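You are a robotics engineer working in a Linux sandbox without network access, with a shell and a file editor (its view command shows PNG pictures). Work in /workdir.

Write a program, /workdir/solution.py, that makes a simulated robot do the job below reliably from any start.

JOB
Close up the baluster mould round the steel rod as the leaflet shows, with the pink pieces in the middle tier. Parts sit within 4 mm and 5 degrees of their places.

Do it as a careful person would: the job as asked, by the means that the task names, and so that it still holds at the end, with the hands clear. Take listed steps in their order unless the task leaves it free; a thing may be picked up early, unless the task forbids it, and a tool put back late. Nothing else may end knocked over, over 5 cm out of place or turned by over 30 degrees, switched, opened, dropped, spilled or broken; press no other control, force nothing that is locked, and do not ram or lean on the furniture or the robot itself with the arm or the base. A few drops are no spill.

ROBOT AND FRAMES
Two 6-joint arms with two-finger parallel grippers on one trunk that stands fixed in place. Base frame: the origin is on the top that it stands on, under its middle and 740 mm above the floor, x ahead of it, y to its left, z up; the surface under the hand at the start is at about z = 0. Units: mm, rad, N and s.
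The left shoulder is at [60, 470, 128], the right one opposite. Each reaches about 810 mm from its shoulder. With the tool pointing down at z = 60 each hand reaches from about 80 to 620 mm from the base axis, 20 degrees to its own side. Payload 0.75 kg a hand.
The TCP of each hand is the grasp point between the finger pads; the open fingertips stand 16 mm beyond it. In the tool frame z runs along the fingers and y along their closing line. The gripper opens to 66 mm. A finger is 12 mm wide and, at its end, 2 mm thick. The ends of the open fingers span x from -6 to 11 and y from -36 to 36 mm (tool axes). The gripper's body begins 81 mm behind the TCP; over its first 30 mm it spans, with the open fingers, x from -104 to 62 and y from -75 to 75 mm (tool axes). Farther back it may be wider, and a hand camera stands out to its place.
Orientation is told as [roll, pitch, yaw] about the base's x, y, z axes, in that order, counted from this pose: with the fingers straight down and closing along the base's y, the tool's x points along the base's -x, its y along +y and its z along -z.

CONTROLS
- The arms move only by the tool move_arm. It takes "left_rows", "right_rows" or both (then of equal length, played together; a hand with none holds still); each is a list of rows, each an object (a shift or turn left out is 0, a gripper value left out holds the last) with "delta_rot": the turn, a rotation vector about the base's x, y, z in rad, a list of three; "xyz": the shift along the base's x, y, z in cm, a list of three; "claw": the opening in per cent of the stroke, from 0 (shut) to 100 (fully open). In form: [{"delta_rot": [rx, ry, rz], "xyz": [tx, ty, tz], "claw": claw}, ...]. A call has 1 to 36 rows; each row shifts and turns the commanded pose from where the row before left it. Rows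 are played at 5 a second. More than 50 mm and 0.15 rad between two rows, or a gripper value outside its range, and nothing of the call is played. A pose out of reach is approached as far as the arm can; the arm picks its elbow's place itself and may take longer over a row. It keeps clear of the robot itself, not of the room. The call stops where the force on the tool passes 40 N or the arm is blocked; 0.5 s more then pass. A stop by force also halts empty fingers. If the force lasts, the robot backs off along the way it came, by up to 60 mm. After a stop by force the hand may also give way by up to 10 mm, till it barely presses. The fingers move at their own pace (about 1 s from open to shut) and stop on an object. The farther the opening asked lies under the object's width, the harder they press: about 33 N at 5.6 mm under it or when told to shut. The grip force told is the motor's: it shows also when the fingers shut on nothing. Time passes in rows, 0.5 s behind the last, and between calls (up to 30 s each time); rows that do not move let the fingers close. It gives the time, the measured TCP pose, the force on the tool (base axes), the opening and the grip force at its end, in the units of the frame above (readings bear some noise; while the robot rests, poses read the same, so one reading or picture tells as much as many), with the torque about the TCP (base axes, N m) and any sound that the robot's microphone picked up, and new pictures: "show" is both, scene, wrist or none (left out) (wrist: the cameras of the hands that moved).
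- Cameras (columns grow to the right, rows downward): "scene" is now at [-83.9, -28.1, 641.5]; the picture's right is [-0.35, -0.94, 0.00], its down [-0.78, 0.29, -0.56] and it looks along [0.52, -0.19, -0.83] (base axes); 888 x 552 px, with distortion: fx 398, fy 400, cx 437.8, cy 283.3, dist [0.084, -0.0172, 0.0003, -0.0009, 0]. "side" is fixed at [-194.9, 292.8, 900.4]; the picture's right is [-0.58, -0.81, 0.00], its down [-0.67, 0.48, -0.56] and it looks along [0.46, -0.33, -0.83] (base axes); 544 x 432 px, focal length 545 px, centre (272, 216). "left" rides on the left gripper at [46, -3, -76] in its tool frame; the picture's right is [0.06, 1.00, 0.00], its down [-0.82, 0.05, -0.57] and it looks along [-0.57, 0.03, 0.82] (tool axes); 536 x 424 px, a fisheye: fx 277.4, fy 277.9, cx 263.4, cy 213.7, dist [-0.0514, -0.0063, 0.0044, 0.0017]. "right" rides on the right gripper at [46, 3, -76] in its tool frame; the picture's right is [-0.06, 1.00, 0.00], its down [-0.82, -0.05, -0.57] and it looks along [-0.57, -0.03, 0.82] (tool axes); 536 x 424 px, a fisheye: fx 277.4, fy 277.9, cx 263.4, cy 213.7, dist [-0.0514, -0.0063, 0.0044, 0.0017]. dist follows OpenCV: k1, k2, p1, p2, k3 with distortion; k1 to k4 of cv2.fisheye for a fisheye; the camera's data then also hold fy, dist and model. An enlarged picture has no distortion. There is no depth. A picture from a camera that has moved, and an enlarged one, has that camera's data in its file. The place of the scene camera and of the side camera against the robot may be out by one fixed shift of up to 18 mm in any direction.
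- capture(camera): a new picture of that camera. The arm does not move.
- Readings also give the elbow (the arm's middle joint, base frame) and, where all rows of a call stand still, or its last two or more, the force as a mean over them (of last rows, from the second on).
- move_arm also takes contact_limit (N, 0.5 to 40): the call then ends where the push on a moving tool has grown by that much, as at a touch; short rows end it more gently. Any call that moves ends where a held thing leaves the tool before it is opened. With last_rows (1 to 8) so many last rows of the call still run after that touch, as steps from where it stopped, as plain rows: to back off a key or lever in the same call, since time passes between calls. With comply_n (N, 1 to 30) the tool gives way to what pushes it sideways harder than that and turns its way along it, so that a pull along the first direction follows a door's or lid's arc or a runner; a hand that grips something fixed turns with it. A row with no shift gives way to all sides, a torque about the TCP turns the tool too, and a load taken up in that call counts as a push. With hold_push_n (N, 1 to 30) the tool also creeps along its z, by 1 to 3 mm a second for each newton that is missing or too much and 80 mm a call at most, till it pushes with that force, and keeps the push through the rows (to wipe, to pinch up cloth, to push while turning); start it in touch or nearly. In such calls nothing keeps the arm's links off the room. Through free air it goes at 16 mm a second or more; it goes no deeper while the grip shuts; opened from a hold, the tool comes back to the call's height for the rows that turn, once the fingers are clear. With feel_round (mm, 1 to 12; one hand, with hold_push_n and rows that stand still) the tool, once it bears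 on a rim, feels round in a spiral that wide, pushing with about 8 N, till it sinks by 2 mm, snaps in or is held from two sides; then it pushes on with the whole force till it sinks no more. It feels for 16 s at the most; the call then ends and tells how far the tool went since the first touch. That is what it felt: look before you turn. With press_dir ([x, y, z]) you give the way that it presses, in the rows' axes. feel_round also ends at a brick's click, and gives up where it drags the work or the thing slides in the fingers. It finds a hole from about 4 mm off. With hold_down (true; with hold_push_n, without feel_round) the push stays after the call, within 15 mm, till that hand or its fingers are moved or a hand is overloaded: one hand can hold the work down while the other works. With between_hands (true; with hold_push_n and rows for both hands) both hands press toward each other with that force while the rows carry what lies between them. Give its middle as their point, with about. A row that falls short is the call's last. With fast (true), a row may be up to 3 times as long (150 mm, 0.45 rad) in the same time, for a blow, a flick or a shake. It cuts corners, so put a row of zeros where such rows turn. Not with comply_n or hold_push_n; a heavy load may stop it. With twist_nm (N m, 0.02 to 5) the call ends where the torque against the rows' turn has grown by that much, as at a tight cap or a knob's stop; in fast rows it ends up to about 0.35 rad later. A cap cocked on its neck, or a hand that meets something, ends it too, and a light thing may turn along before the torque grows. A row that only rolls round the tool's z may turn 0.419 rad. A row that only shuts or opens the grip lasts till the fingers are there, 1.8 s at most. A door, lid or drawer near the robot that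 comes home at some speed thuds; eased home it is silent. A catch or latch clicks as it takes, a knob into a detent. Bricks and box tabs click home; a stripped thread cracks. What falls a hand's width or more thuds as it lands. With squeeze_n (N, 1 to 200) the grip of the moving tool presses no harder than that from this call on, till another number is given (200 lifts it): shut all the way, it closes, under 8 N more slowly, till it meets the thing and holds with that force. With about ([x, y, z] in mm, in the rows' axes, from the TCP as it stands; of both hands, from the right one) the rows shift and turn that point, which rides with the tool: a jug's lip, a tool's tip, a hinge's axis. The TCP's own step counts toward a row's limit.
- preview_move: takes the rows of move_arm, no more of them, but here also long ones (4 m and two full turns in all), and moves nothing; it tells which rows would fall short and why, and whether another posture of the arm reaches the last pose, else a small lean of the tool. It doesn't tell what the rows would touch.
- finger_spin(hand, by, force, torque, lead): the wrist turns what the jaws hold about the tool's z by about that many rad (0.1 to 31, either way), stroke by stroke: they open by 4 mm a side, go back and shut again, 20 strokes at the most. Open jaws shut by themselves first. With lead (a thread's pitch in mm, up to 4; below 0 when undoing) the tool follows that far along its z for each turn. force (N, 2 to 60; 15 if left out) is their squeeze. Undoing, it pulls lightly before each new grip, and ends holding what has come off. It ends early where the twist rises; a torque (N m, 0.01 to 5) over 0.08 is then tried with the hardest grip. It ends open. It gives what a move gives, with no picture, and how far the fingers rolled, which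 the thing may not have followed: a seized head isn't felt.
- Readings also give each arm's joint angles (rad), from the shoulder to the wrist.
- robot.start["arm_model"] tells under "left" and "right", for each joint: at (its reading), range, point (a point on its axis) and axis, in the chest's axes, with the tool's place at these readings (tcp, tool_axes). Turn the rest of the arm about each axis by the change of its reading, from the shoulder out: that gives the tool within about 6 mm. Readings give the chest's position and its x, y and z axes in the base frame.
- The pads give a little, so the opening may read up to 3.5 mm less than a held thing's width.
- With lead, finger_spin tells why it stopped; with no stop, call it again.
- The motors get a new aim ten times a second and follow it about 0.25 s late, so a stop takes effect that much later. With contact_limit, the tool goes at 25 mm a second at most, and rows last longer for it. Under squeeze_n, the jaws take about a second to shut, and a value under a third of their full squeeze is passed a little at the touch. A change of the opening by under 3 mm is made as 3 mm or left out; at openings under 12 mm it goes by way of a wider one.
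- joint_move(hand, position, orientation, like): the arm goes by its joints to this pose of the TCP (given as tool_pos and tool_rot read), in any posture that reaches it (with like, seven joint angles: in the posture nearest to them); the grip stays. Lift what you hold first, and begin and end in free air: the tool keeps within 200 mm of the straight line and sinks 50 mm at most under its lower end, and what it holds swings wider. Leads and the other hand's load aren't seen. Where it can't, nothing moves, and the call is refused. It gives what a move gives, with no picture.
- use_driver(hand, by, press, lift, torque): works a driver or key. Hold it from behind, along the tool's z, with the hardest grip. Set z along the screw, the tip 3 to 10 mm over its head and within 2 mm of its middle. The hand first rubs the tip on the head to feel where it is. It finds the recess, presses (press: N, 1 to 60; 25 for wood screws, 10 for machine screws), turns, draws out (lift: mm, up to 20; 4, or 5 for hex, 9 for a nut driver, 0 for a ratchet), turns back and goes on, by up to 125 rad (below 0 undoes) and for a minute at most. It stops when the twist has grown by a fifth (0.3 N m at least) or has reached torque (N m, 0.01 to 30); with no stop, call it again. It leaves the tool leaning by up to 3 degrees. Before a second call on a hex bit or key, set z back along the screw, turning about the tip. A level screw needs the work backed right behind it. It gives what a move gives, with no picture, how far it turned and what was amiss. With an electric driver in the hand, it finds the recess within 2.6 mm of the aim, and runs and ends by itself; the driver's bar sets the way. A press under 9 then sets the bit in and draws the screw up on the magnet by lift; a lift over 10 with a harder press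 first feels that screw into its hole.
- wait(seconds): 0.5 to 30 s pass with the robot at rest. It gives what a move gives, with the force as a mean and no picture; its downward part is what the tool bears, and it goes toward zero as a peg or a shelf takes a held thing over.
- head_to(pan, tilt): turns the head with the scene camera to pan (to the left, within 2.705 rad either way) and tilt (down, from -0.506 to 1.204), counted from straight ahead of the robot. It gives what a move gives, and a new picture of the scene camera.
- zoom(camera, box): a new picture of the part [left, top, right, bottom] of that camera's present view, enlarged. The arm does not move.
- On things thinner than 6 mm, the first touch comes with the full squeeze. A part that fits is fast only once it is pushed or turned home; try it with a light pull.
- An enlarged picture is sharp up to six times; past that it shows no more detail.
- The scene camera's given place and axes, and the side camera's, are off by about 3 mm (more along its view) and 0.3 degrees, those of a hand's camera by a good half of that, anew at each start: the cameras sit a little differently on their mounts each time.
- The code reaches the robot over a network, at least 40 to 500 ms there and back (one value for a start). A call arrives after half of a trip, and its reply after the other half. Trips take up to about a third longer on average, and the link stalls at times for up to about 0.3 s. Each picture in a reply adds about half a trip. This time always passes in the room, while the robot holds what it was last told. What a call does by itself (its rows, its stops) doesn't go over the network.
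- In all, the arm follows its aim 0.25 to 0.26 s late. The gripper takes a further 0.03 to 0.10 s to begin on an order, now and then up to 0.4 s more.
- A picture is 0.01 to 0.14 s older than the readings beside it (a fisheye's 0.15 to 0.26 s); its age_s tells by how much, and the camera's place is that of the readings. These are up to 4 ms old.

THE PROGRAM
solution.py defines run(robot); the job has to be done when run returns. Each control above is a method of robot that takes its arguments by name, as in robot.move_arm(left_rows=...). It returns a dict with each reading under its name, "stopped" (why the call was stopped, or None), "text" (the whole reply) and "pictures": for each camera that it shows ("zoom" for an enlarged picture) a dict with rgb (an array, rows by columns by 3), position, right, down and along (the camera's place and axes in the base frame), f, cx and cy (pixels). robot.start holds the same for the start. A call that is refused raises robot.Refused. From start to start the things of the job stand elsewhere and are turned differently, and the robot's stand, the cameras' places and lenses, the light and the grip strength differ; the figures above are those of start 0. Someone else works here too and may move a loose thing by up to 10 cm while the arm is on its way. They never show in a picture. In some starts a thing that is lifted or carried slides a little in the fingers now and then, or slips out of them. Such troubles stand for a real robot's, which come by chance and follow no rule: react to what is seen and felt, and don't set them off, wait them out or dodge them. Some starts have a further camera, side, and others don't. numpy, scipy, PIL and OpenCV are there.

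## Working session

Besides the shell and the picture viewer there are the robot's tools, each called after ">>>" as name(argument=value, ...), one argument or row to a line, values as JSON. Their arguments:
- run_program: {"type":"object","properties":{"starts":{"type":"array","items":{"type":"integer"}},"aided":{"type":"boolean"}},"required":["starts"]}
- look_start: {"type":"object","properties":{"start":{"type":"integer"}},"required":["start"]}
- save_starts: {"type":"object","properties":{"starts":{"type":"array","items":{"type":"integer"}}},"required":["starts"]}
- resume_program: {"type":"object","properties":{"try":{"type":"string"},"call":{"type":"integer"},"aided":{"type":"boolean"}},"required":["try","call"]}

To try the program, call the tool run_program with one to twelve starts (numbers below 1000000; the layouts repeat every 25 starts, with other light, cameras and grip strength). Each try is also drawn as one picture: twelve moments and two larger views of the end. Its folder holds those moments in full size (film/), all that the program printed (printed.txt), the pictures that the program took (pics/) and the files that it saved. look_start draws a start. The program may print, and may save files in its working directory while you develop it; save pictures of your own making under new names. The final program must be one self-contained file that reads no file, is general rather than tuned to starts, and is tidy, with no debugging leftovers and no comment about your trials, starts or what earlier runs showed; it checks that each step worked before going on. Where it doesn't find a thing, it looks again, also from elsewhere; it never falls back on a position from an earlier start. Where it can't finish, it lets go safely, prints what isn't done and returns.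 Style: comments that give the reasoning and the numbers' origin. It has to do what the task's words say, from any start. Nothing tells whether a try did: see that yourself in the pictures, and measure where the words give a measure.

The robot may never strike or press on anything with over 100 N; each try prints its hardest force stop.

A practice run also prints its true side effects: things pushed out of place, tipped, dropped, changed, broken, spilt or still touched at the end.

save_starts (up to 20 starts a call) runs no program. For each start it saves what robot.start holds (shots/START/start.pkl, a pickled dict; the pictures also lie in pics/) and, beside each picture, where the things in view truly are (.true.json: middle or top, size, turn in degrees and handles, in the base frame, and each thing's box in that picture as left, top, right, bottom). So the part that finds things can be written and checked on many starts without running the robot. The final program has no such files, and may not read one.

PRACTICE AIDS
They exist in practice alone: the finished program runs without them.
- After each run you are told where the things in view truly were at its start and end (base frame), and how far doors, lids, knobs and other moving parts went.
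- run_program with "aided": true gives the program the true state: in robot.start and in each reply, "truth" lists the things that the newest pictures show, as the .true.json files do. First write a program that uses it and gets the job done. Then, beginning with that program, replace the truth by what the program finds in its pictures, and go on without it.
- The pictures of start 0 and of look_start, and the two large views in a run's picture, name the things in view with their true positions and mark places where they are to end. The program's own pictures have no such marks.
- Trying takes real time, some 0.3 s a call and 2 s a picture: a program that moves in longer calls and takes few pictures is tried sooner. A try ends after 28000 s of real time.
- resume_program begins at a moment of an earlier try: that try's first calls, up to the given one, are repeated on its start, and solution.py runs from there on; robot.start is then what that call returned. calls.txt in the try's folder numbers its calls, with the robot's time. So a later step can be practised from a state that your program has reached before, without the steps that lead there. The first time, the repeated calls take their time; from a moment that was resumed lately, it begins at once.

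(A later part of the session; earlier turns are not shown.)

```bash
cd /workdir; ls; ls dev runs; wc -l dev/*.py; cat dev/a_base.py dev/b_shapes.py
```

```text
dev
pics
runs
shots
solution.py
start0
v
dev:
a_base.py
b_shapes.py
c_vision.py
d_kin.py
e_arm.py
geo.py
m1.py
m2.py
m3.py
m4.py
m5.py
m6.py
m7.py
m8.py
m9.py
tools.py
x1.py
x2.py

runs:
002_start4
003_start4
004_start4
005_start11
005_start12
005_start5
005_start8
006_start4
007_start4
   71 dev/a_base.py
  191 dev/b_shapes.py
  243 dev/c_vision.py
   42 dev/d_kin.py
  154 dev/e_arm.py
   13 dev/geo.py
   27 dev/m1.py
   13 dev/m2.py
   35 dev/m3.py
   18 dev/m4.py
   20 dev/m5.py
   10 dev/m6.py
   20 dev/m7.py
   23 dev/m8.py
   71 dev/m9.py
   23 dev/tools.py
   41 dev/x1.py
   56 dev/x2.py
 1071 total
import cv2
import numpy as np
from scipy.spatial.transform import Rotation

UP = np.array([0.0, 0.0, 1.0])


# ----------------------------------------------------------------------------- poses
def rot(vector):
    return Rotation.from_rotvec(np.asarray(vector, float)).as_matrix()


def rotvec(matrix):
    return Rotation.from_matrix(matrix).as_rotvec()


def pose(position=(0, 0, 0), rotation=None):
    T = np.eye(4)
    T[:3, 3] = position
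    if rotation is not None:
        T[:3, :3] = rotation
    return T


def flat(x, y, z, yaw):
    return pose((x, y, z), rot(UP * yaw))


def inv(T):
    return pose(-T[:3, :3].T @ T[:3, 3], T[:3, :3].T)


def apply(T, points):
    return np.asarray(points, float) @ T[:3, :3].T + T[:3, 3]


def shifted(T, shift):
    return pose(T[:3, 3] + shift, T[:3, :3])


def nudged(T, step, about):
    """T shifted by step[:3] and turned by step[3:] round the point `about`, in the outer frame."""
    R = rot(step[3:])
    return pose(about + R @ (T[:3, 3] - about) + step[:3], R @ T[:3, :3])


def between(A, B):
    """The shift and the turn that take pose A to pose B."""
    return np.r_[B[:3, 3] - A[:3, 3], rotvec(B[:3, :3] @ A[:3, :3].T)]


def blend(A, B, share):
    return nudged(A, between(A, B) * share, A[:3, 3])


def yaw_of(T):
    return np.arctan2(T[1, 0], T[0, 0])


def tilt_of(T):
    return np.degrees(np.arccos(np.clip(T[2, 2], -1, 1)))


def wrap(angle, period=2 * np.pi):
    return (angle + period / 2) % period - period / 2


def norm(vector):
    return float(np.linalg.norm(vector))


# ----------------------------------------------------------------------------- shapes
def ring(radius, z, start=0.0, end=2 * np.pi):
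    angle = np.linspace(start, end, 40)
    return np.c_[radius * np.cos(angle), radius * np.sin(angle), np.full(40, z)]


def outline(corners, z):
    """The sides of a closed polygon at height z."""
    points = [(x, y, z) for x, y in corners]
    return list(zip(points, points[1:] + points[:1]))


def oblong(a, b):
    return [(a, b), (-a, b), (-a, -b), (a, -b)]


def prism(corners, low, high):
    return outline(corners, low) + outline(corners, high) + [((x, y, low), (x, y, high)) for x, y in corners]


def in_box(P, a, b, low, high):
    return (abs(P[..., 0]) < a) & (abs(P[..., 1]) < b) & (P[..., 2] > low) & (P[..., 2] < high)


def radius_of(P):
    return np.hypot(P[..., 0], P[..., 1])


class Shape:
    """A part as the cameras see it: points on its sharp edges and a test for what is solid.

    `cones` lists round walls as (r_low, z_low, r_high, z_high): their outline depends on the view.
    """

    def __init__(self, colour, lines, solid, cones=(), pitch=2.5):
        self.colour, self.solid, self.cones = colour, solid, cones
        points, tangents = [], []
        for line in lines:
            line = np.asarray(line, float)
            steps = np.diff(line, axis=0)
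            run = np.r_[0, np.cumsum(np.linalg.norm(steps, axis=1))]
            count = max(1, int(run[-1] / pitch))
            at = (np.arange(count) + 0.5) * run[-1] / count
            points.append(np.stack([np.interp(at, run, line[:, k]) for k in range(3)], 1))
            tangents.append(steps[np.searchsorted(run, at) - 1])
        self.points = np.concatenate(points)
        self.tangents = np.concatenate(tangents)
        self.tangents /= np.linalg.norm(self.tangents, axis=1, keepdims=True)
        self.middle = (self.points.min(0) + self.points.max(0)) / 2
        self.reach = np.linalg.norm(self.points - self.middle, axis=1).max()

    def edges(self, eye):
        """Edge points and their directions for a camera at `eye`, all in the part's frame."""
        points, tangents = [self.points], [self.tangents]
        for r0, z0, r1, z1 in self.cones:
            # A ray grazes a cone where the wall's normal is square to it.
            grazing = (r0 + (r1 - r0) / (z1 - z0) * (eye[2] - z0)) / max(radius_of(eye), 1e-6)
            if abs(grazing) < 1:
                for side in (1, -1):
                    angle = np.arctan2(eye[1], eye[0]) + side * np.arccos(grazing)
                    out = np.array([np.cos(angle), np.sin(angle), 0])
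                    low, run = out * r0 + UP * z0, out * (r1 - r0) + UP * (z1 - z0)
                    share = np.arange(1, norm(run), 2.0) / norm(run)
                    points.append(low + share[:, None] * run)
                    tangents.append(np.tile(run / norm(run), (len(share), 1)))
        return np.concatenate(points), np.concatenate(tangents)


def half_shape(colour, waist, a=50.03, b=43.87, sa=46.04, sb=39.86, h=8, H=50, ch=1.5, mouth=25.82, lip=4):
    """Half a tier. Origin: the cavity's axis at the foot; the parting face is y = 0, the back at +y."""
    def cavity(z):
        return mouth + (waist - mouth) * np.sin(np.pi * np.clip((z - lip) / (H - 2 * lip), 0, 1))

    def open_outline(x, y, z):
        return [((x, 0, z), (x, y, z)), ((x, y, z), (-x, y, z)), ((-x, y, z), (-x, 0, z))]

    lines = []
    for face, edge, shoulder in ((0, ch, h), (H, H - ch, H - h)):
        lines += open_outline(sa - ch, sb - ch, face) + open_outline(sa, sb, edge)
        lines += open_outline(sa, sb, shoulder) + open_outline(a, b, shoulder) + [ring(mouth, face, 0, np.pi)]
        for s in (1, -1):
            lines += [((s * mouth, 0, face), (s * (sa - ch), 0, face)), ((s * sa, 0, shoulder), (s * a, 0, shoulder))]
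            lines += [((s * sa, y, edge), (s * sa, y, shoulder)) for y in (0, sb)]
    z = np.linspace(lip, H - lip, 23)
    for s in (1, -1):
        lines += [((s * a, y, h), (s * a, y, H - h)) for y in (0, b)] + [np.c_[s * cavity(z), 0 * z, z]]

    def solid(P):
        inset = np.clip(abs(P[..., 2] - H / 2) - (H / 2 - ch), 0, None)
        block = in_box(P, a, b, h, H - h) | in_box(P, sa - inset, sb - inset, 0, H)
        return block & (P[..., 1] > 0) & (radius_of(P) > cavity(P[..., 2]))

    return Shape(colour, lines, solid)


def lugged_outline(a, b, L, w):
    side = [(a, -b), (a, -w), (L, -w), (L, w), (a, w), (a, b)]
    return side + [(-x, -y) for x, y in side]


def frame_shape(a=56.74, b=50.75, L=81.75, w=10.8, H=14.4, pa=46.97, pb=40.93):
    def solid(P):
        return (in_box(P, a, b, 0, H) | in_box(P, L, w, 0, H)) & ~in_box(P, pa, pb, -1, H + 1)

    return Shape("blue", prism(lugged_outline(a, b, L, w), 0, H) + prism(oblong(pa, pb), 0, H), solid)


def plate_shape(a=56.75, b=50.74, L=81.8, w=10.85, H=19.43, hole=15.85, recess=8.7):
    def solid(P):
        body = (in_box(P, a, b, 0, H) | in_box(P, L, w, 0, H)) & (radius_of(P) > hole)
        return body & ~in_box(P, 47, 41, -1, recess)

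    return Shape("green", prism(lugged_outline(a, b, L, w), 0, H) + [ring(hole, H), ring(hole, recess)], solid)


def base_shape(a=65.77, b=59.78, low=8.2, H=36.8, pa=47.02, pb=40.93, floor=30, hole=4.4):
    def solid(P):
        return in_box(P, a, b, 0, H) & ~in_box(P, pa, pb, floor, H + 1)

    return Shape("yellow", prism(oblong(a, b), low, H) + prism(oblong(pa, pb), floor, H) + [ring(hole, floor)], solid)


def spout_shape(top=26, H=38, foot=23, neck=10, inner=22.9, bore=12.3, ledge=12.1, plug=15):
    def solid(P):
        r, z = radius_of(P), P[..., 2]
        outer = np.where(z > neck, foot + (top - foot) * (z - neck) / (H - neck), plug)
        return (z > 0) & (z < H) & (r < outer) & (r > np.where(z > ledge, outer - (top - inner), bore))

    lines = [ring(top, H), ring(inner, H), ring(foot, neck), ring(bore, ledge), ring(plug, 0)]
    return Shape("orange", lines, solid, cones=[(foot, neck, top, H)], pitch=2)


def rod_shape(r=4, H=190):
    def solid(P):
        return (radius_of(P) < r - 0.1) & (P[..., 2] > 0) & (P[..., 2] < H)

    return Shape("steel", [ring(r, 0), ring(r, H)], solid, cones=[(r, 0, r, H)], pitch=1)


def holder_shape(a=30, H=36):
    return Shape("brown", prism(oblong(a, a), 0, H), lambda P: in_box(P, a, a, 0, H))


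class Hand:
    """The gripper as a solid in the tool frame, measured on pictures of it. The tips are at z = 16."""

    middle, reach = np.array([0.0, 0.0, -100.0]), 150.0
    RAIL = ((-24, -75, -100), (24, 75, -74))
    WRIST = ((-30, -32, -230), (30, 32, -100))
    CAMERA = ((24, -14, -94), (62, 14, -72))
    MOUNT = ((-110, -24, -137), (-55, 24, -86))
    BRACKET = ((-55, -12, -125), (-24, 12, -98))

    def __init__(self, opening, boxes=(RAIL, WRIST, CAMERA, MOUNT, BRACKET)):
        self.opening, self.boxes = opening, boxes

    def finger(self, back):
        """Half width, inner and outer face of a finger, `back` mm behind its tip."""
        half = self.opening / 2
        return np.minimum(5.5 + 0.34 * back, 29), half + 0.1 * back, half + 2 + np.minimum(0.45 * back, 24)

    def solid(self, P):
        back = 16 - P[..., 2]
        width, inner, outer = self.finger(back)
        across = abs(P[..., 1])
        hit = (back > -1) & (back < 92) & (abs(P[..., 0]) < width + 1) & (across > inner - 1) & (across < outer + 1)
        for low, high in self.boxes:
            hit |= np.all((P > low) & (P < high), -1)
        return hit

    def finger_points(self):
        back = np.arange(0, 92, 7.0)
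        width, inner, outer = self.finger(back)
        return np.concatenate([np.c_[a * width, s * y, 16 - back]
                               for a in (-1, 0, 1) for s in (-1, 1) for y in (inner, outer)])

    def body_points(self):
        return np.concatenate([box_points(low, high, 16) for low, high in self.boxes])


def box_points(low, high, pitch):
    axes = [np.linspace(a, b, int((b - a) / pitch) + 2) for a, b in zip(low, high)]
    grid = np.stack(np.meshgrid(*axes), -1).reshape(-1, 3)
    return grid[np.any((grid == low) | (grid == high), 1)]


WHITE, PINK = half_shape("white", 17), half_shape("pink", 34)
FRAME, PLATE, BASE, SPOUT = frame_shape(), plate_shape(), base_shape(), spout_shape()
ROD, HOLDER = rod_shape(), holder_shape()
```

```bash
cd /workdir; cat dev/c_vision.py dev/d_kin.py
```

```text
# ----------------------------------------------------------------------------- pictures
# Hue (degrees), saturation and value of each paint, in a picture scaled so that the table is grey at 1.
PAINTS = {
    "white": ((-60, 300), (0, 0.13), (1.35, 9)),
    "pink": ((-14, 11), (0.17, 0.6), (0.7, 9)),
    "orange": ((8, 29), (0.63, 1), (0.4, 9)),
    "brown": ((13, 31), (0.33, 0.63), (0.4, 1.5)),
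    "yellow": ((32, 58), (0.3, 1), (0.6, 9)),
    "green": ((100, 160), (0.14, 1), (0.3, 9)),
    "blue": ((198, 238), (0.18, 1), (0.3, 9)),
    "steel": ((-60, 300), (0, 0.3), (0.55, 9)),
    "dark": ((-60, 300), (0, 0.3), (0, 0.55)),
}


def table_grey(rgb):
    """The table fills most of a wide picture, so the middle of the dull pixels gives the camera's cast."""
    hsv = cv2.cvtColor(np.ascontiguousarray(rgb[..., :3]), cv2.COLOR_RGB2HSV)
    return np.median(rgb[(hsv[..., 1] < 70) & (hsv[..., 2] > 58) & (hsv[..., 2] < 150)][:, :3], 0)


class View:
    """One picture and its camera. `frame` moves the camera's told place into the frame worked in."""

    def __init__(self, picture, frame=np.eye(4), grey=(96, 88, 84)):
        axes = np.stack([picture[k] for k in ("right", "down", "along")], 1)
        self.T = frame @ pose(picture["position"], Rotation.from_matrix(axes).as_matrix())
        self.eye = self.T[:3, 3]
        self.focal = np.array([picture["f"], picture.get("fy", picture["f"])])
        self.centre = np.array([picture["cx"], picture["cy"]]) - 0.5  # pixel centres count from 0
        self.dist = np.asarray(picture.get("dist", np.zeros(5)), float)
        self.fisheye = picture.get("model") == "fisheye"
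        self.rgb = np.ascontiguousarray(picture["rgb"][..., :3])
        self.size = np.array(self.rgb.shape[1::-1])
        self.smooth = cv2.GaussianBlur(self.rgb.astype(np.float32), (0, 0), 0.8)
        self.hsv = cv2.cvtColor(self.smooth / np.float32(grey), cv2.COLOR_RGB2HSV)
        self.hsv[..., 0] = (self.hsv[..., 0] + 60) % 360 - 60
        self.gaps = {}

    def paint(self, colour):
        low, high = np.array(PAINTS[colour], float).T
        return cv2.inRange(self.hsv, low, high) > 0

    def edge_gaps(self, colour):
        """For each of 8 directions, every pixel's distance from the nearest such edge that borders this paint."""
        if colour not in self.gaps:
            dx, dy = (cv2.Sobel(self.smooth, cv2.CV_32F, *d) for d in ((1, 0), (0, 1)))
            channel = (dx * dx + dy * dy).argmax(-1)[..., None]
            dx, dy = (np.take_along_axis(d, channel, -1)[..., 0] for d in (dx, dy))
            edges = cv2.Canny(dx.astype(np.int16), dy.astype(np.int16), 12, 24, L2gradient=True) > 0
            painted = cv2.morphologyEx(self.paint(colour).astype(np.uint8), cv2.MORPH_OPEN, np.ones((2, 2)))
            edges &= cv2.dilate(painted, np.ones((9, 9))) > 0
            angle = np.arctan2(dy, dx)
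            kinds = [edges & (abs(wrap(angle - k * np.pi / 8, np.pi)) < 0.35) for k in range(8)]
            self.gaps[colour] = np.stack([cv2.distanceTransform((~e).astype(np.uint8), cv2.DIST_L2, 3) for e in kinds])
        return self.gaps[colour]

    def project(self, points):
        q = (points - self.eye) @ self.T[:3, :3]
        k = self.dist
        if self.fisheye:
            r = np.maximum(radius_of(q), 1e-9)
            t = np.arctan2(r, q[..., 2])
            s = np.minimum(t * t, 2.0)
            xy = q[..., :2] * (t * (1 + s * (k[0] + s * (k[1] + s * (k[2] + s * k[3])))) / r)[..., None]
        else:
            xy = q[..., :2] / np.maximum(q[..., 2:], 1.0)
            x, y = xy[..., 0], xy[..., 1]
            s = np.minimum(x * x + y * y, 3.0)
            skew = np.stack([2 * k[2] * x * y + k[3] * (s + 2 * x * x), 2 * k[3] * x * y + k[2] * (s + 2 * y * y)], -1)
            xy = xy * (1 + s * (k[0] + s * (k[1] + s * k[4])))[..., None] + skew
        return xy * self.focal + self.centre

    def shows(self, pixels, margin=4):
        inside = np.all((pixels > margin) & (pixels < self.size - 1 - margin), -1)
        if self.fisheye:  # the lens draws a circle as wide as the picture
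            inside &= np.linalg.norm(pixels - self.centre, axis=-1) < self.size[0] / 2 - margin
        return inside

    def rays(self, pixels):
        K = np.array([[self.focal[0], 0, self.centre[0]], [0, self.focal[1], self.centre[1]], [0, 0, 1]])
        undo = cv2.fisheye.undistortPoints if self.fisheye else cv2.undistortPoints
        xy = undo(np.asarray(pixels, float).reshape(-1, 1, 2), K, self.dist)[:, 0]
        return np.c_[xy, np.ones(len(xy))] @ self.T[:3, :3].T

    def on_level(self, pixels, z):
        rays = self.rays(pixels)
        return self.eye + rays * (z - self.eye[2]) / np.minimum(rays[:, 2:], -1e-3)

    def scale(self, point):
        """Pixels a millimetre at this point."""
        return self.focal[0] / norm(point - self.eye)


def sample(image, pixels):
    grid = pixels.reshape(len(pixels), -1, 2).astype(np.float32)
    values = cv2.remap(image, grid[..., 0], grid[..., 1], cv2.INTER_LINEAR, borderMode=cv2.BORDER_REPLICATE)
    return values.reshape(pixels.shape[:-1] + image.shape[2:])


RAY_STEPS = np.r_[0.6, 1.2, 2, 3, np.arange(4.5, 30, 1.5), np.arange(30, 130, 3.0), np.arange(130, 320, 5.0)]


def unhidden(points, eye, bodies):
    """Which points no body, given as (shape, pose), hides from the eye."""
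    rays = eye - points
    length = np.linalg.norm(rays, axis=1, keepdims=True)
    path = points[:, None] + rays[:, None] * np.minimum(RAY_STEPS / length, 0.85)[..., None]
    free = np.ones(len(points), bool)
    for shape, T in bodies:
        local = apply(inv(T), path)
        near = np.sum((local - shape.middle) ** 2, -1) < (shape.reach + 1) ** 2
        hit = np.zeros(near.shape, bool)
        hit[near] = shape.solid(local[near])
        free &= ~hit.any(1)
    return free


class Edges:
    """The edges of a part that one view can see, with how they move in the picture when the part does."""

    def __init__(self, view, shape, T, others, about):
        points, tangents = shape.edges(apply(inv(T), view.eye))
        world = apply(T, points)
        keep = view.shows(view.project(world))
        keep[keep] = unhidden(world[keep], view.eye, [(shape, T)] + list(others))
        world, tangents = world[keep], tangents[keep] @ T[:3, :3].T
        along = view.project(world + 0.5 * tangents) - view.project(world - 0.5 * tangents)
        length = np.linalg.norm(along, axis=1)
        clear = length > 0.25 * view.scale(about)  # an edge seen end on tells nothing
        self.view, self.local, world = view, points[keep][clear], world[clear]
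        self.pixels = view.project(world)
        self.along = along[clear] / length[clear, None]
        self.normal = self.along @ np.array([[0.0, 1.0], [-1.0, 0.0]])
        shift = np.stack([view.project(world + 0.5 * e) - view.project(world - 0.5 * e) for e in np.eye(3)], -1)
        self.motion = np.concatenate([shift, np.cross((world - about)[:, None], shift)], -1)
        self.across = np.einsum("nk,nkj->nj", self.normal, self.motion)

    def peaks(self, span):
        """Colour steps within `span` pixels across each edge point: their offsets, and weights from 0 to 1."""
        offsets = np.arange(-span - 2, span + 3, dtype=float)
        grid = (self.pixels[:, None, None] + offsets[:, None, None] * self.normal[:, None, None]
                + np.array([-3, -1.5, 0, 1.5, 3])[:, None] * self.along[:, None, None])
        profile = sample(self.view.smooth, grid).mean(2)
        slope = np.linalg.norm(profile[:, 2:] - profile[:, :-2], axis=-1)
        before, here, after = slope[:, :-2], slope[:, 1:-1], slope[:, 2:]
        top = (here > before) & (here >= after)
        fine = 0.5 * (before - after) / np.minimum(before - 2 * here + after, -1e-6)
        # Grain and the table's streaks give steps of up to about 6 grey levels.
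        return offsets[2:-2] + np.where(top, fine, 0), np.where(top, here ** 4 / (here ** 4 + 8.0 ** 4), 0)


class Fit:
    """A part's pose, the share of its visible edges that the pictures bear out, and their number."""

    def __init__(self, T, support, count):
        self.T, self.support, self.count = T, support, count


def spread(shift, turn_degrees):
    """How far a guess may be off along and about x, y, z (one sigma)."""
    return np.maximum(np.r_[np.broadcast_to(shift, 3), np.radians(np.broadcast_to(turn_degrees, 3))], 1e-5)


def refine(views, shape, guess, sigma, others=(), start=None, widths=(3.0, 2.0, 1.4, 1.0)):
    """Pull the part's edges onto the nearest colour steps, with the guess as a soft anchor."""
    T = guess if start is None else start
    anchor = apply(guess, shape.middle)
    support = count = 0
    for width in widths:
        about = apply(T, shape.middle)
        seen = [e for e in (Edges(v, shape, T, others, about) for v in views) if len(e.pixels)]
        if not seen:
            return Fit(T, 0.0, 0)
        offsets, strength = map(np.concatenate, zip(*[e.peaks(int(3 * width) + 1) for e in seen]))
        J = np.concatenate([e.across for e in seen])
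        drift = np.r_[about - anchor, between(guess, T)[3:]]
        step = np.zeros(6)
        for _ in range(8):
            miss = offsets - (J @ step)[:, None]
            likely = strength * np.exp(-0.5 * (miss / width) ** 2)
            best = likely.argmax(1)[:, None]
            miss, likely = np.take_along_axis(miss, best, 1)[:, 0], np.take_along_axis(likely, best, 1)[:, 0]
            # Points on one edge share their error, so each counts as if it were 1.5 pixels off.
            weight = likely / 1.5 ** 2
            H = J.T @ (J * weight[:, None]) + np.diag(sigma ** -2.0)
            step += np.linalg.solve(H, J.T @ (weight * miss) - (drift + step) / sigma ** 2)
        T = nudged(T, step, about)
        support, count = float(likely.mean()), len(likely)
    return Fit(T, support, count)


def search(view, shape, guess, sigma, others=(), pivot=None):
    """Find the part round a rough guess: an annealed swarm of poses on the edge maps, then `refine`.

    The guess's turn is uncertain about `pivot`, which for a hand's camera is the hand and not the part.
    """
    about = apply(guess, shape.middle)
    edges = Edges(view, shape, guess, others, about)
    if len(edges.pixels) < 12:
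        return Fit(guess, 0.0, 0)
    rng = np.random.default_rng(len(edges.pixels))
    some = rng.permutation(len(edges.pixels))[:160]
    pixels, motion = edges.pixels[some], edges.motion[some].reshape(-1, 6)
    kind = np.round(np.arctan2(edges.normal[some, 1], edges.normal[some, 0]) * 8 / np.pi).astype(int) % 8
    gaps = view.edge_gaps(shape.colour)
    root = np.diag(sigma)
    if pivot is not None:
        root[:3, 3:] = np.cross(root[3:, 3:].T, about - pivot).T
    # Stir the swarm by equal amounts in the picture, whichever way the pose changes.
    stiffness = root.T @ motion.T @ motion @ root / len(pixels)

    def merit(swarm, width):
        at = pixels + (swarm @ root.T @ motion.T).reshape(len(swarm), -1, 2)
        u, v = np.moveaxis(np.clip(np.round(at), 0, view.size - 1).astype(int), -1, 0)
        return (1 / (1 + (gaps[kind, v, u] / width) ** 2)).mean(1) - 0.004 * (swarm ** 2).sum(1)

    swarm = rng.normal(size=(4000, 6)) * 1.2
    swarm[0] = 0
    first = np.clip(0.3 * np.sqrt(np.trace(stiffness)), 3, 14)
    widths = np.geomspace(first, 1.8, 9)
    score = merit(swarm, first)
    tribes = []
    while len(tribes) < 6 and score.max() > -9:
        tribes.append(swarm[score.argmax()])
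        apart = swarm - tribes[-1]
        score[np.einsum("ni,ij,nj->n", apart, stiffness, apart) < (1.5 * first) ** 2] = -10
    found = []
    for leader in tribes:
        kin = leader[None]
        for width in widths:
            stir = np.linalg.cholesky(np.linalg.inv(stiffness / (0.55 * width) ** 2 + 4 * np.eye(6)))
            kin = np.r_[kin, kin[rng.integers(len(kin), size=300)] + rng.normal(size=(300, 6)) @ stir.T]
            score = merit(kin, width)
            kin = kin[np.argsort(-score)[:10]]
        found.append((score.max(), kin[0]))
    found.sort(key=lambda f: -f[0])
    loose = np.sqrt((root ** 2).sum(1))
    fits = [refine([view], shape, guess, loose, others, nudged(guess, root @ step, about), (4, 3, 2, 1.4, 1))
            for _, step in found[:3]]
    return max(fits, key=lambda fit: fit.support)


# ----------------------------------------------------------------------------- arms
FINGERS_DOWN = np.diag([-1.0, 1.0, -1.0])


class Chain:
    """An arm's kinematics, from the model in robot.start."""

    def __init__(self, start, side):
        model = start["arm_model"][side]
        chest = pose(start["chest position"], np.array(start["chest axes"]).T)
        self.live = np.linalg.norm(model["axis"], axis=1) > 0.5  # the third of the seven joints is a dummy
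        self.axes = np.array(model["axis"])[self.live] @ chest[:3, :3].T
        self.axes /= np.linalg.norm(self.axes, axis=1, keepdims=True)
        self.points = apply(chest, np.array(model["point"])[self.live])
        self.zero = np.array(model["at"])[self.live]
        self.limits = np.array(model["range"])[self.live]
        self.tool = chest @ pose(model["tcp"], Rotation.from_matrix(np.array(model["tool_axes"]).T).as_matrix())

    def forward(self, q):
        """The tool's pose, its Jacobian and the joints' places."""
        turns = Rotation.from_rotvec(self.axes * (q - self.zero)[:, None]).as_matrix()
        T, axes, points = np.eye(4), [], []
        for axis, point, R in zip(self.axes, self.points, turns):
            axes.append(T[:3, :3] @ axis)
            points.append(apply(T, point))
            T = T @ pose(point - R @ point, R)
        T, axes, points = T @ self.tool, np.array(axes), np.array(points)
        return T, np.r_[np.cross(axes, T[:3, 3] - points).T, axes.T], points

    def inverse(self, T, q):
        """Joint angles near q for the pose T, or None where the arm can't stretch that far."""
        weight = np.r_[np.ones(3), np.full(3, 200.0)]  # a radian counts as the hand's length
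        for _ in range(60):
            now, J, _ = self.forward(q)
            miss, J = between(now, T) * weight, J * weight[:, None]
            if norm(miss) < 0.01:
                return q
            step = np.linalg.solve(J.T @ J + 10 * np.eye(6), J.T @ miss)
            q = q + step * min(1.0, 0.3 / abs(step).max())
        return None
```

```bash
cd /workdir; cat dev/e_arm.py dev/tools.py dev/x2.py
```

```text
class Unfinished(Exception):
    """A step that can't be done."""


class Friction:
    """How far each joint trails its command: `middle` plus or minus `half`, by the way it last slid.

    Both drift with posture and load, so a small Kalman filter per joint follows them.
    """

    HALF = np.array([2, 16, 5, 2, 2, 1]) * 1e-3  # rad, from slow steps to and fro
    NOISE = np.array([1.2, 1.5, 2, 2.5, 2.5, 2.5]) * 1e-3

    def __init__(self):
        self.state = np.c_[np.zeros(6), self.HALF]
        self.doubt = np.array([np.diag([0.008, 0.35 * h]) ** 2 for h in self.HALF])

    def lead(self, way):
        return self.state[:, 0] + way * self.state[:, 1]

    def unsettle(self, middle, half=0.0):
        self.doubt[:, 0, 0] += np.square(middle)
        self.doubt[:, 1, 1] += np.square(half * self.HALF)

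    def learn(self, way, lag, travel):
        self.unsettle(0.0008 + 0.02 * np.minimum(travel, 0.3), 0.04 + 0.5 * np.minimum(travel, 0.3))
        for j in np.flatnonzero(way):
            h = np.array([1.0, way[j]])
            gain = self.doubt[j] @ h / (h @ self.doubt[j] @ h + self.NOISE[j] ** 2)
            self.state[j] += gain * (lag[j] - h @ self.state[j])
            self.doubt[j] -= np.outer(gain, h @ self.doubt[j])
        self.state[:, 1] = np.clip(self.state[:, 1], 0.2 * self.HALF, 2.2 * self.HALF)


class Arm:
    """One arm. `read` is the tool's pose by the motors, `true` the same corrected by the last pictures."""

    def __init__(self, robot, side):
        self.robot, self.side = robot, side
        self.chain = Chain(robot.start, side)
        self.friction = Friction()
        self.q = self.chain.zero
        self.error = np.zeros(6)
        self.note(robot.start)
        self.command = self.read
        self.grey = table_grey(robot.start["pictures"][side]["rgb"])

    def note(self, reply):
        turn = Rotation.from_euler("xyz", reply[self.side + "_tool_rot"]).as_matrix()
        self.read = pose(reply[self.side + "_tool_pos"], turn @ FINGERS_DOWN)
        q = self.chain.inverse(self.read, self.q)
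        self.q = np.array(reply[self.side + "_joint angles"])[self.chain.live] if q is None else q
        self.opening = reply[self.side + "_opening"]
        self.squeeze = reply[self.side + "_finger_force"]
        self.reply = reply

    @property
    def true(self):
        return self.corrected(self.read)

    def corrected(self, read):
        return nudged(read, self.error, read[:3, 3])

    def to_read(self, true):
        return nudged(true, -self.error, true[:3, 3])

    def is_at(self, true):
        self.error = between(self.read, true)

    def play(self, commands, gap=None, **options):
        """Send the commanded joint angles as rows; a step too long for one row is split."""
        rows, poses = [], []
        last = self.command
        for q in commands:
            goal = self.chain.forward(q)[0]
            step = between(last, goal)
            count = int(max(norm(step[:3]) / 48, norm(step[3:]) / 0.145)) + 1
            for k in range(count):
                rows.append({"xyz": (step[:3] / count / 10).tolist(), "delta_rot": (step[3:] / count).tolist()})
                poses.append(blend(last, goal, (k + 1) / count))
            last = goal
        if gap is not None:
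            rows[0]["claw"] = float(np.clip(gap / 0.66, 0, 100))
        for first in range(0, len(rows), 36):
            reply = self.robot.move_arm(**{self.side + "_rows": rows[first:first + 36]}, **options)
            self.note(reply)
            self.command = poses[first:first + 36][-1]
            if reply["stopped"]:
                print(f"{self.side} arm stopped: {reply['stopped']}")
                self.command = self.read
                self.friction.unsettle(0.01)
                return False
        return True

    def follow(self, path, gap=None, learn=True, rest=True, **options):
        """Go through the joint angles of `path`, leading each joint by its friction."""
        began, last, way, commands = self.q, self.q, np.zeros(6), []
        for q in path:
            moving = abs(q - last) > 0.0005
            way = np.where(moving, np.sign(q - last), way)
            last = np.where(moving, q, last)
            commands.append(q + self.friction.lead(way))
        peak = commands[-1]
        commands += [peak]
        if rest:  # a joint left at the edge of its friction band creeps on; in the middle it stays put
            commands += [peak, path[-1] + self.friction.lead(0.3 * way)]
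        done = self.play(commands, gap, **options)
        if done and learn:
            self.friction.learn(way, peak - self.q, abs(self.q - began))
        return done

    def joints(self, true, near=None):
        q = self.chain.inverse(self.to_read(true), self.q if near is None else near)
        if q is None:
            raise Unfinished(f"the {self.side} arm can't reach {true[:3, 3].round()}")
        return q

    def line(self, true, pace):
        """Joint angles along the straight way to a pose, `pace` mm a row."""
        start, path = self.true, [self.q]
        step = between(start, true)
        count = int(max(norm(step[:3]), 250 * norm(step[3:])) / pace) + 1
        for k in range(count):
            path.append(self.joints(blend(start, true, (k + 1) / count), path[-1]))
        return path[1:]

    def miss(self, true, point):
        """How far a point of the tool frame (mm) and the tool's turn (degrees) are from a pose."""
        return norm(apply(true, point) - apply(self.true, point)), np.degrees(norm(between(self.true, true)[3:]))

    def move(self, true, within=2.0, pace=20, point=(0, 0, 16), gap=None, tries=6):
        """Go straight to a pose, and correct till the readings have `point` that near its goal."""
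        for _ in range(tries):
            if not self.follow(self.line(true, pace), gap):
                return False
            gap = None
            shift, turn = self.miss(true, point)
            if shift < within and turn < 0.25 + 0.3 * within:
                return True
        return False

    def grip(self, gap, **options):
        reply = self.robot.move_arm(**{self.side + "_rows": [{"claw": float(np.clip(gap / 0.66, 0, 100))}, {}]}, **options)
        self.note(reply)

    def view(self, picture):
        return View(picture, self.true @ inv(self.read), self.grey)

    def look(self):
        reply = self.robot.move_arm(**{self.side + "_rows": [{}]}, show="wrist")
        self.note(reply)
        return self.view(reply["pictures"][self.side])


import sys,json,glob,time
from PIL import Image
for f in sorted(glob.glob('/workdir/dev/[a-z]_*.py')): exec(compile(open(f).read(),f,'exec'))
np.set_printoptions(precision=2,suppress=True,linewidth=200)
def load(path):
    c=json.load(open(path+'.json')); c={k:(np.array(v) if isinstance(v,list) else v) for k,v in c.items()}
    c['rgb']=np.array(Image.open(path+'.png').convert('RGB')); return c
def draw(view,items,others=(),k=1,gamma=1.0):
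    im=(255*(view.rgb/255.)**gamma).astype(np.uint8)
    im=cv2.resize(im,None,fx=k,fy=k,interpolation=cv2.INTER_CUBIC)
    for shape,T in items:
        e=Edges(view,shape,T,[o for o in list(others)+list(items) if o[1] is not T],apply(T,shape.middle))
        if not len(e.pixels): continue
        off,st=e.peaks(4); ok=(st*np.exp(-.5*off**2)).max(1)>0.4
        for p,o in zip(e.pixels,ok): cv2.circle(im,tuple(np.round(((p+.5)*k-.5)*16).astype(int)),16,(0,255,0) if o else (255,0,0),-1,cv2.LINE_AA,4)
    return im
def sheet(ims,path,cols=2,scale=1):
    h=max(i.shape[0] for i in ims); w=max(i.shape[1] for i in ims); rows=(len(ims)+cols-1)//cols
    o=np.zeros((h*rows,w*cols,3),np.uint8)
    for k,i in enumerate(ims): o[h*(k//cols):h*(k//cols)+i.shape[0],w*(k%cols):w*(k%cols)+i.shape[1]]=i
    if scale!=1: o=cv2.resize(o,None,fx=scale,fy=scale,interpolation=cv2.INTER_AREA)
    Image.fromarray(o).save(path)
def ps(T): return f"{T[:3,3]} rot{np.degrees(Rotation.from_matrix(T[:3,:3]).as_euler('ZYX')[::-1])}"
from PIL import Image
np.set_printoptions(precision=1,suppress=True,linewidth=200)
def ps(T): return f"{T[:3,3]} rot{np.degrees(Rotation.from_matrix(T[:3,:3]).as_euler('ZYX')[::-1])}"
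def dd(A,B): return between(A,B)*[1,1,1,57.3,57.3,57.3]
NP=[0]
def save(view,items,others,name):
    im=view.rgb.copy()
    for shape,T in items:
        e=Edges(view,shape,T,others,apply(T,shape.middle))
        if not len(e.pixels): continue
        off,st=e.peaks(4); ok=(st*np.exp(-.5*off**2)).max(1)>0.4
        for p,o in zip(e.pixels,ok): cv2.circle(im,tuple(np.round(p*16).astype(int)),10,(0,255,0) if o else (255,0,0),-1,cv2.LINE_AA,4)
    NP[0]+=1; Image.fromarray(im).save(f'o{NP[0]:03d}_{name}.jpg',quality=90)
def half_grasp(side,theta,phi,tip,flip=True):
    R=rot([-np.radians(phi),0,0])@rot([0,side*np.radians(theta),0])@np.diag([-1.,1,-1])
    if (side>0)!=flip: R=R@rot([0,0,np.pi])
    return pose(np.array([side*tip[0],tip[1],tip[2]])-16*R[:,2],R)
def run(robot):
    s=robot.start; arm=Arm(robot,'left'); grey=table_grey(s['pictures']['scene']['rgb']); C=np.eye(4)
    def zoom(P,w):
        v=View(s['pictures']['scene'],C); p=v.project(P); w=w*v.scale(P); h=w*v.size[1]/v.size[0]
        return View(robot.zoom(camera='scene',box=[int(p[0]-w/2),int(p[1]-h/2),int(p[0]+w/2),int(p[1]+h/2)])['pictures']['zoom'],C,grey)
    B=flat(320,0,0,-np.pi/2); f=search(zoom(B[:3,3],260),BASE,B,spread(10,1)); C=flat(f.T[0,3],f.T[1,3],0,yaw_of(f.T))@inv(f.T)
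    def goto(T):
        best=None
        for q6 in(-2.5,0,2.5):
            q=arm.chain.inverse(arm.to_read(T),np.r_[arm.q[:3],0,1.2,q6])
            if q is not None and abs(q[5])<3.0: best=q
        n=int(abs(best-arm.q).max()/0.1)+3
        arm.follow(list(np.linspace(arm.q,best,n)[1:]),gap=50)
    arm.move(shifted(arm.true,[-100,0,30]),within=10)
    for name,S,ctr,cases in(('white',WHITE,[289,187],[(25,15,(-2,33,38)),(35,15,(-4,33,38)),(35,0,(-4,33,38))]),('pink',PINK,[234,323],[(25,10,(-2,34.5,38)),(35,10,(-4,34.5,38)),(35,0,(-4,34.5,38))])):
        t=min(s['truth'],key=lambda t:norm(np.array(t['centre'][:2])-ctr)); T=flat(*t['centre'][:2],0,np.radians(t['yaw']))@pose((0,-22,0))
        for theta,phi,tip in cases:
            G=half_grasp(-1,theta,phi,tip); print('==',name,theta,phi,tip)
            goto(shifted(T@G,[0,60,130]))
            v=zoom(apply(T,S.middle),200); f=search(v,S,T,spread((8,8,1),(.3,.3,4)),[(Hand(50),arm.true)]); T=f.T; print('scene',ps(T),round(f.support,2))
            for k,(back,sig) in enumerate(((80,spread(10,3)),(35,spread(3,1)),(0,spread(2,.7)))):
                goal=T@G@pose((0,0,-back)); t0=arm.reply['time_s']
                ok=arm.move(goal,within=(3,1,.7)[k],gap=36)
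                m=arm.miss(goal,(0,0,16)); v=arm.look(); oth=[(Hand(arm.opening,()),arm.true)]
                f=search(v,S,T,sig,oth,pivot=arm.true[:3,3]); save(v,[(S,f.T)],oth,'hand')
                arm.is_at(T@inv(f.T)@arm.true); print(' back',back,ok,np.round(m,2),'t',round(arm.reply['time_s']-t0,1),'sup',round(f.support,2),f.count,'err',arm.error*[1,1,1,57.3,57.3,57.3],'off',dd(goal,arm.true))
            arm.move(goal,within=.7)
            arm.grip(0); print(' grip',arm.opening,arm.squeeze)
            H=inv(G)
            for lift in(0,25):
                if lift: arm.friction.unsettle(.006); arm.move(shifted(arm.true,[0,0,lift]),within=2,pace=8)
                v=arm.look(); oth=[(Hand(arm.opening,()),arm.true)]
                f=search(v,S,arm.true@H,spread(2,4),oth); save(v,[(S,f.T)],oth,'held'); H=inv(arm.true)@f.T
                v=zoom(apply(f.T,S.middle),200); oth=[(Hand(arm.opening),arm.true)]; g=search(v,S,f.T,spread(3,2),oth)
                print(' lift',lift,'open',arm.opening,'grasp now',dd(G,inv(H)),'sup',round(f.support,2),'scene',dd(T,g.T),round(g.support,2),'scene-hand',dd(f.T,g.T))
            save(v,[(S,g.T)],oth,'scene'); arm.is_at(g.T@inv(H))
            arm.move(shifted(T,[0,0,4])@inv(H),within=1,pace=6); arm.follow(arm.line(shifted(T,[0,0,-2])@inv(H),2),learn=False)
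            arm.grip(arm.opening+8); arm.friction.unsettle(.006); arm.move(arm.true@pose((0,0,-60)),within=5,pace=10)
            print(' friction',arm.friction.state.T*1e3)
```

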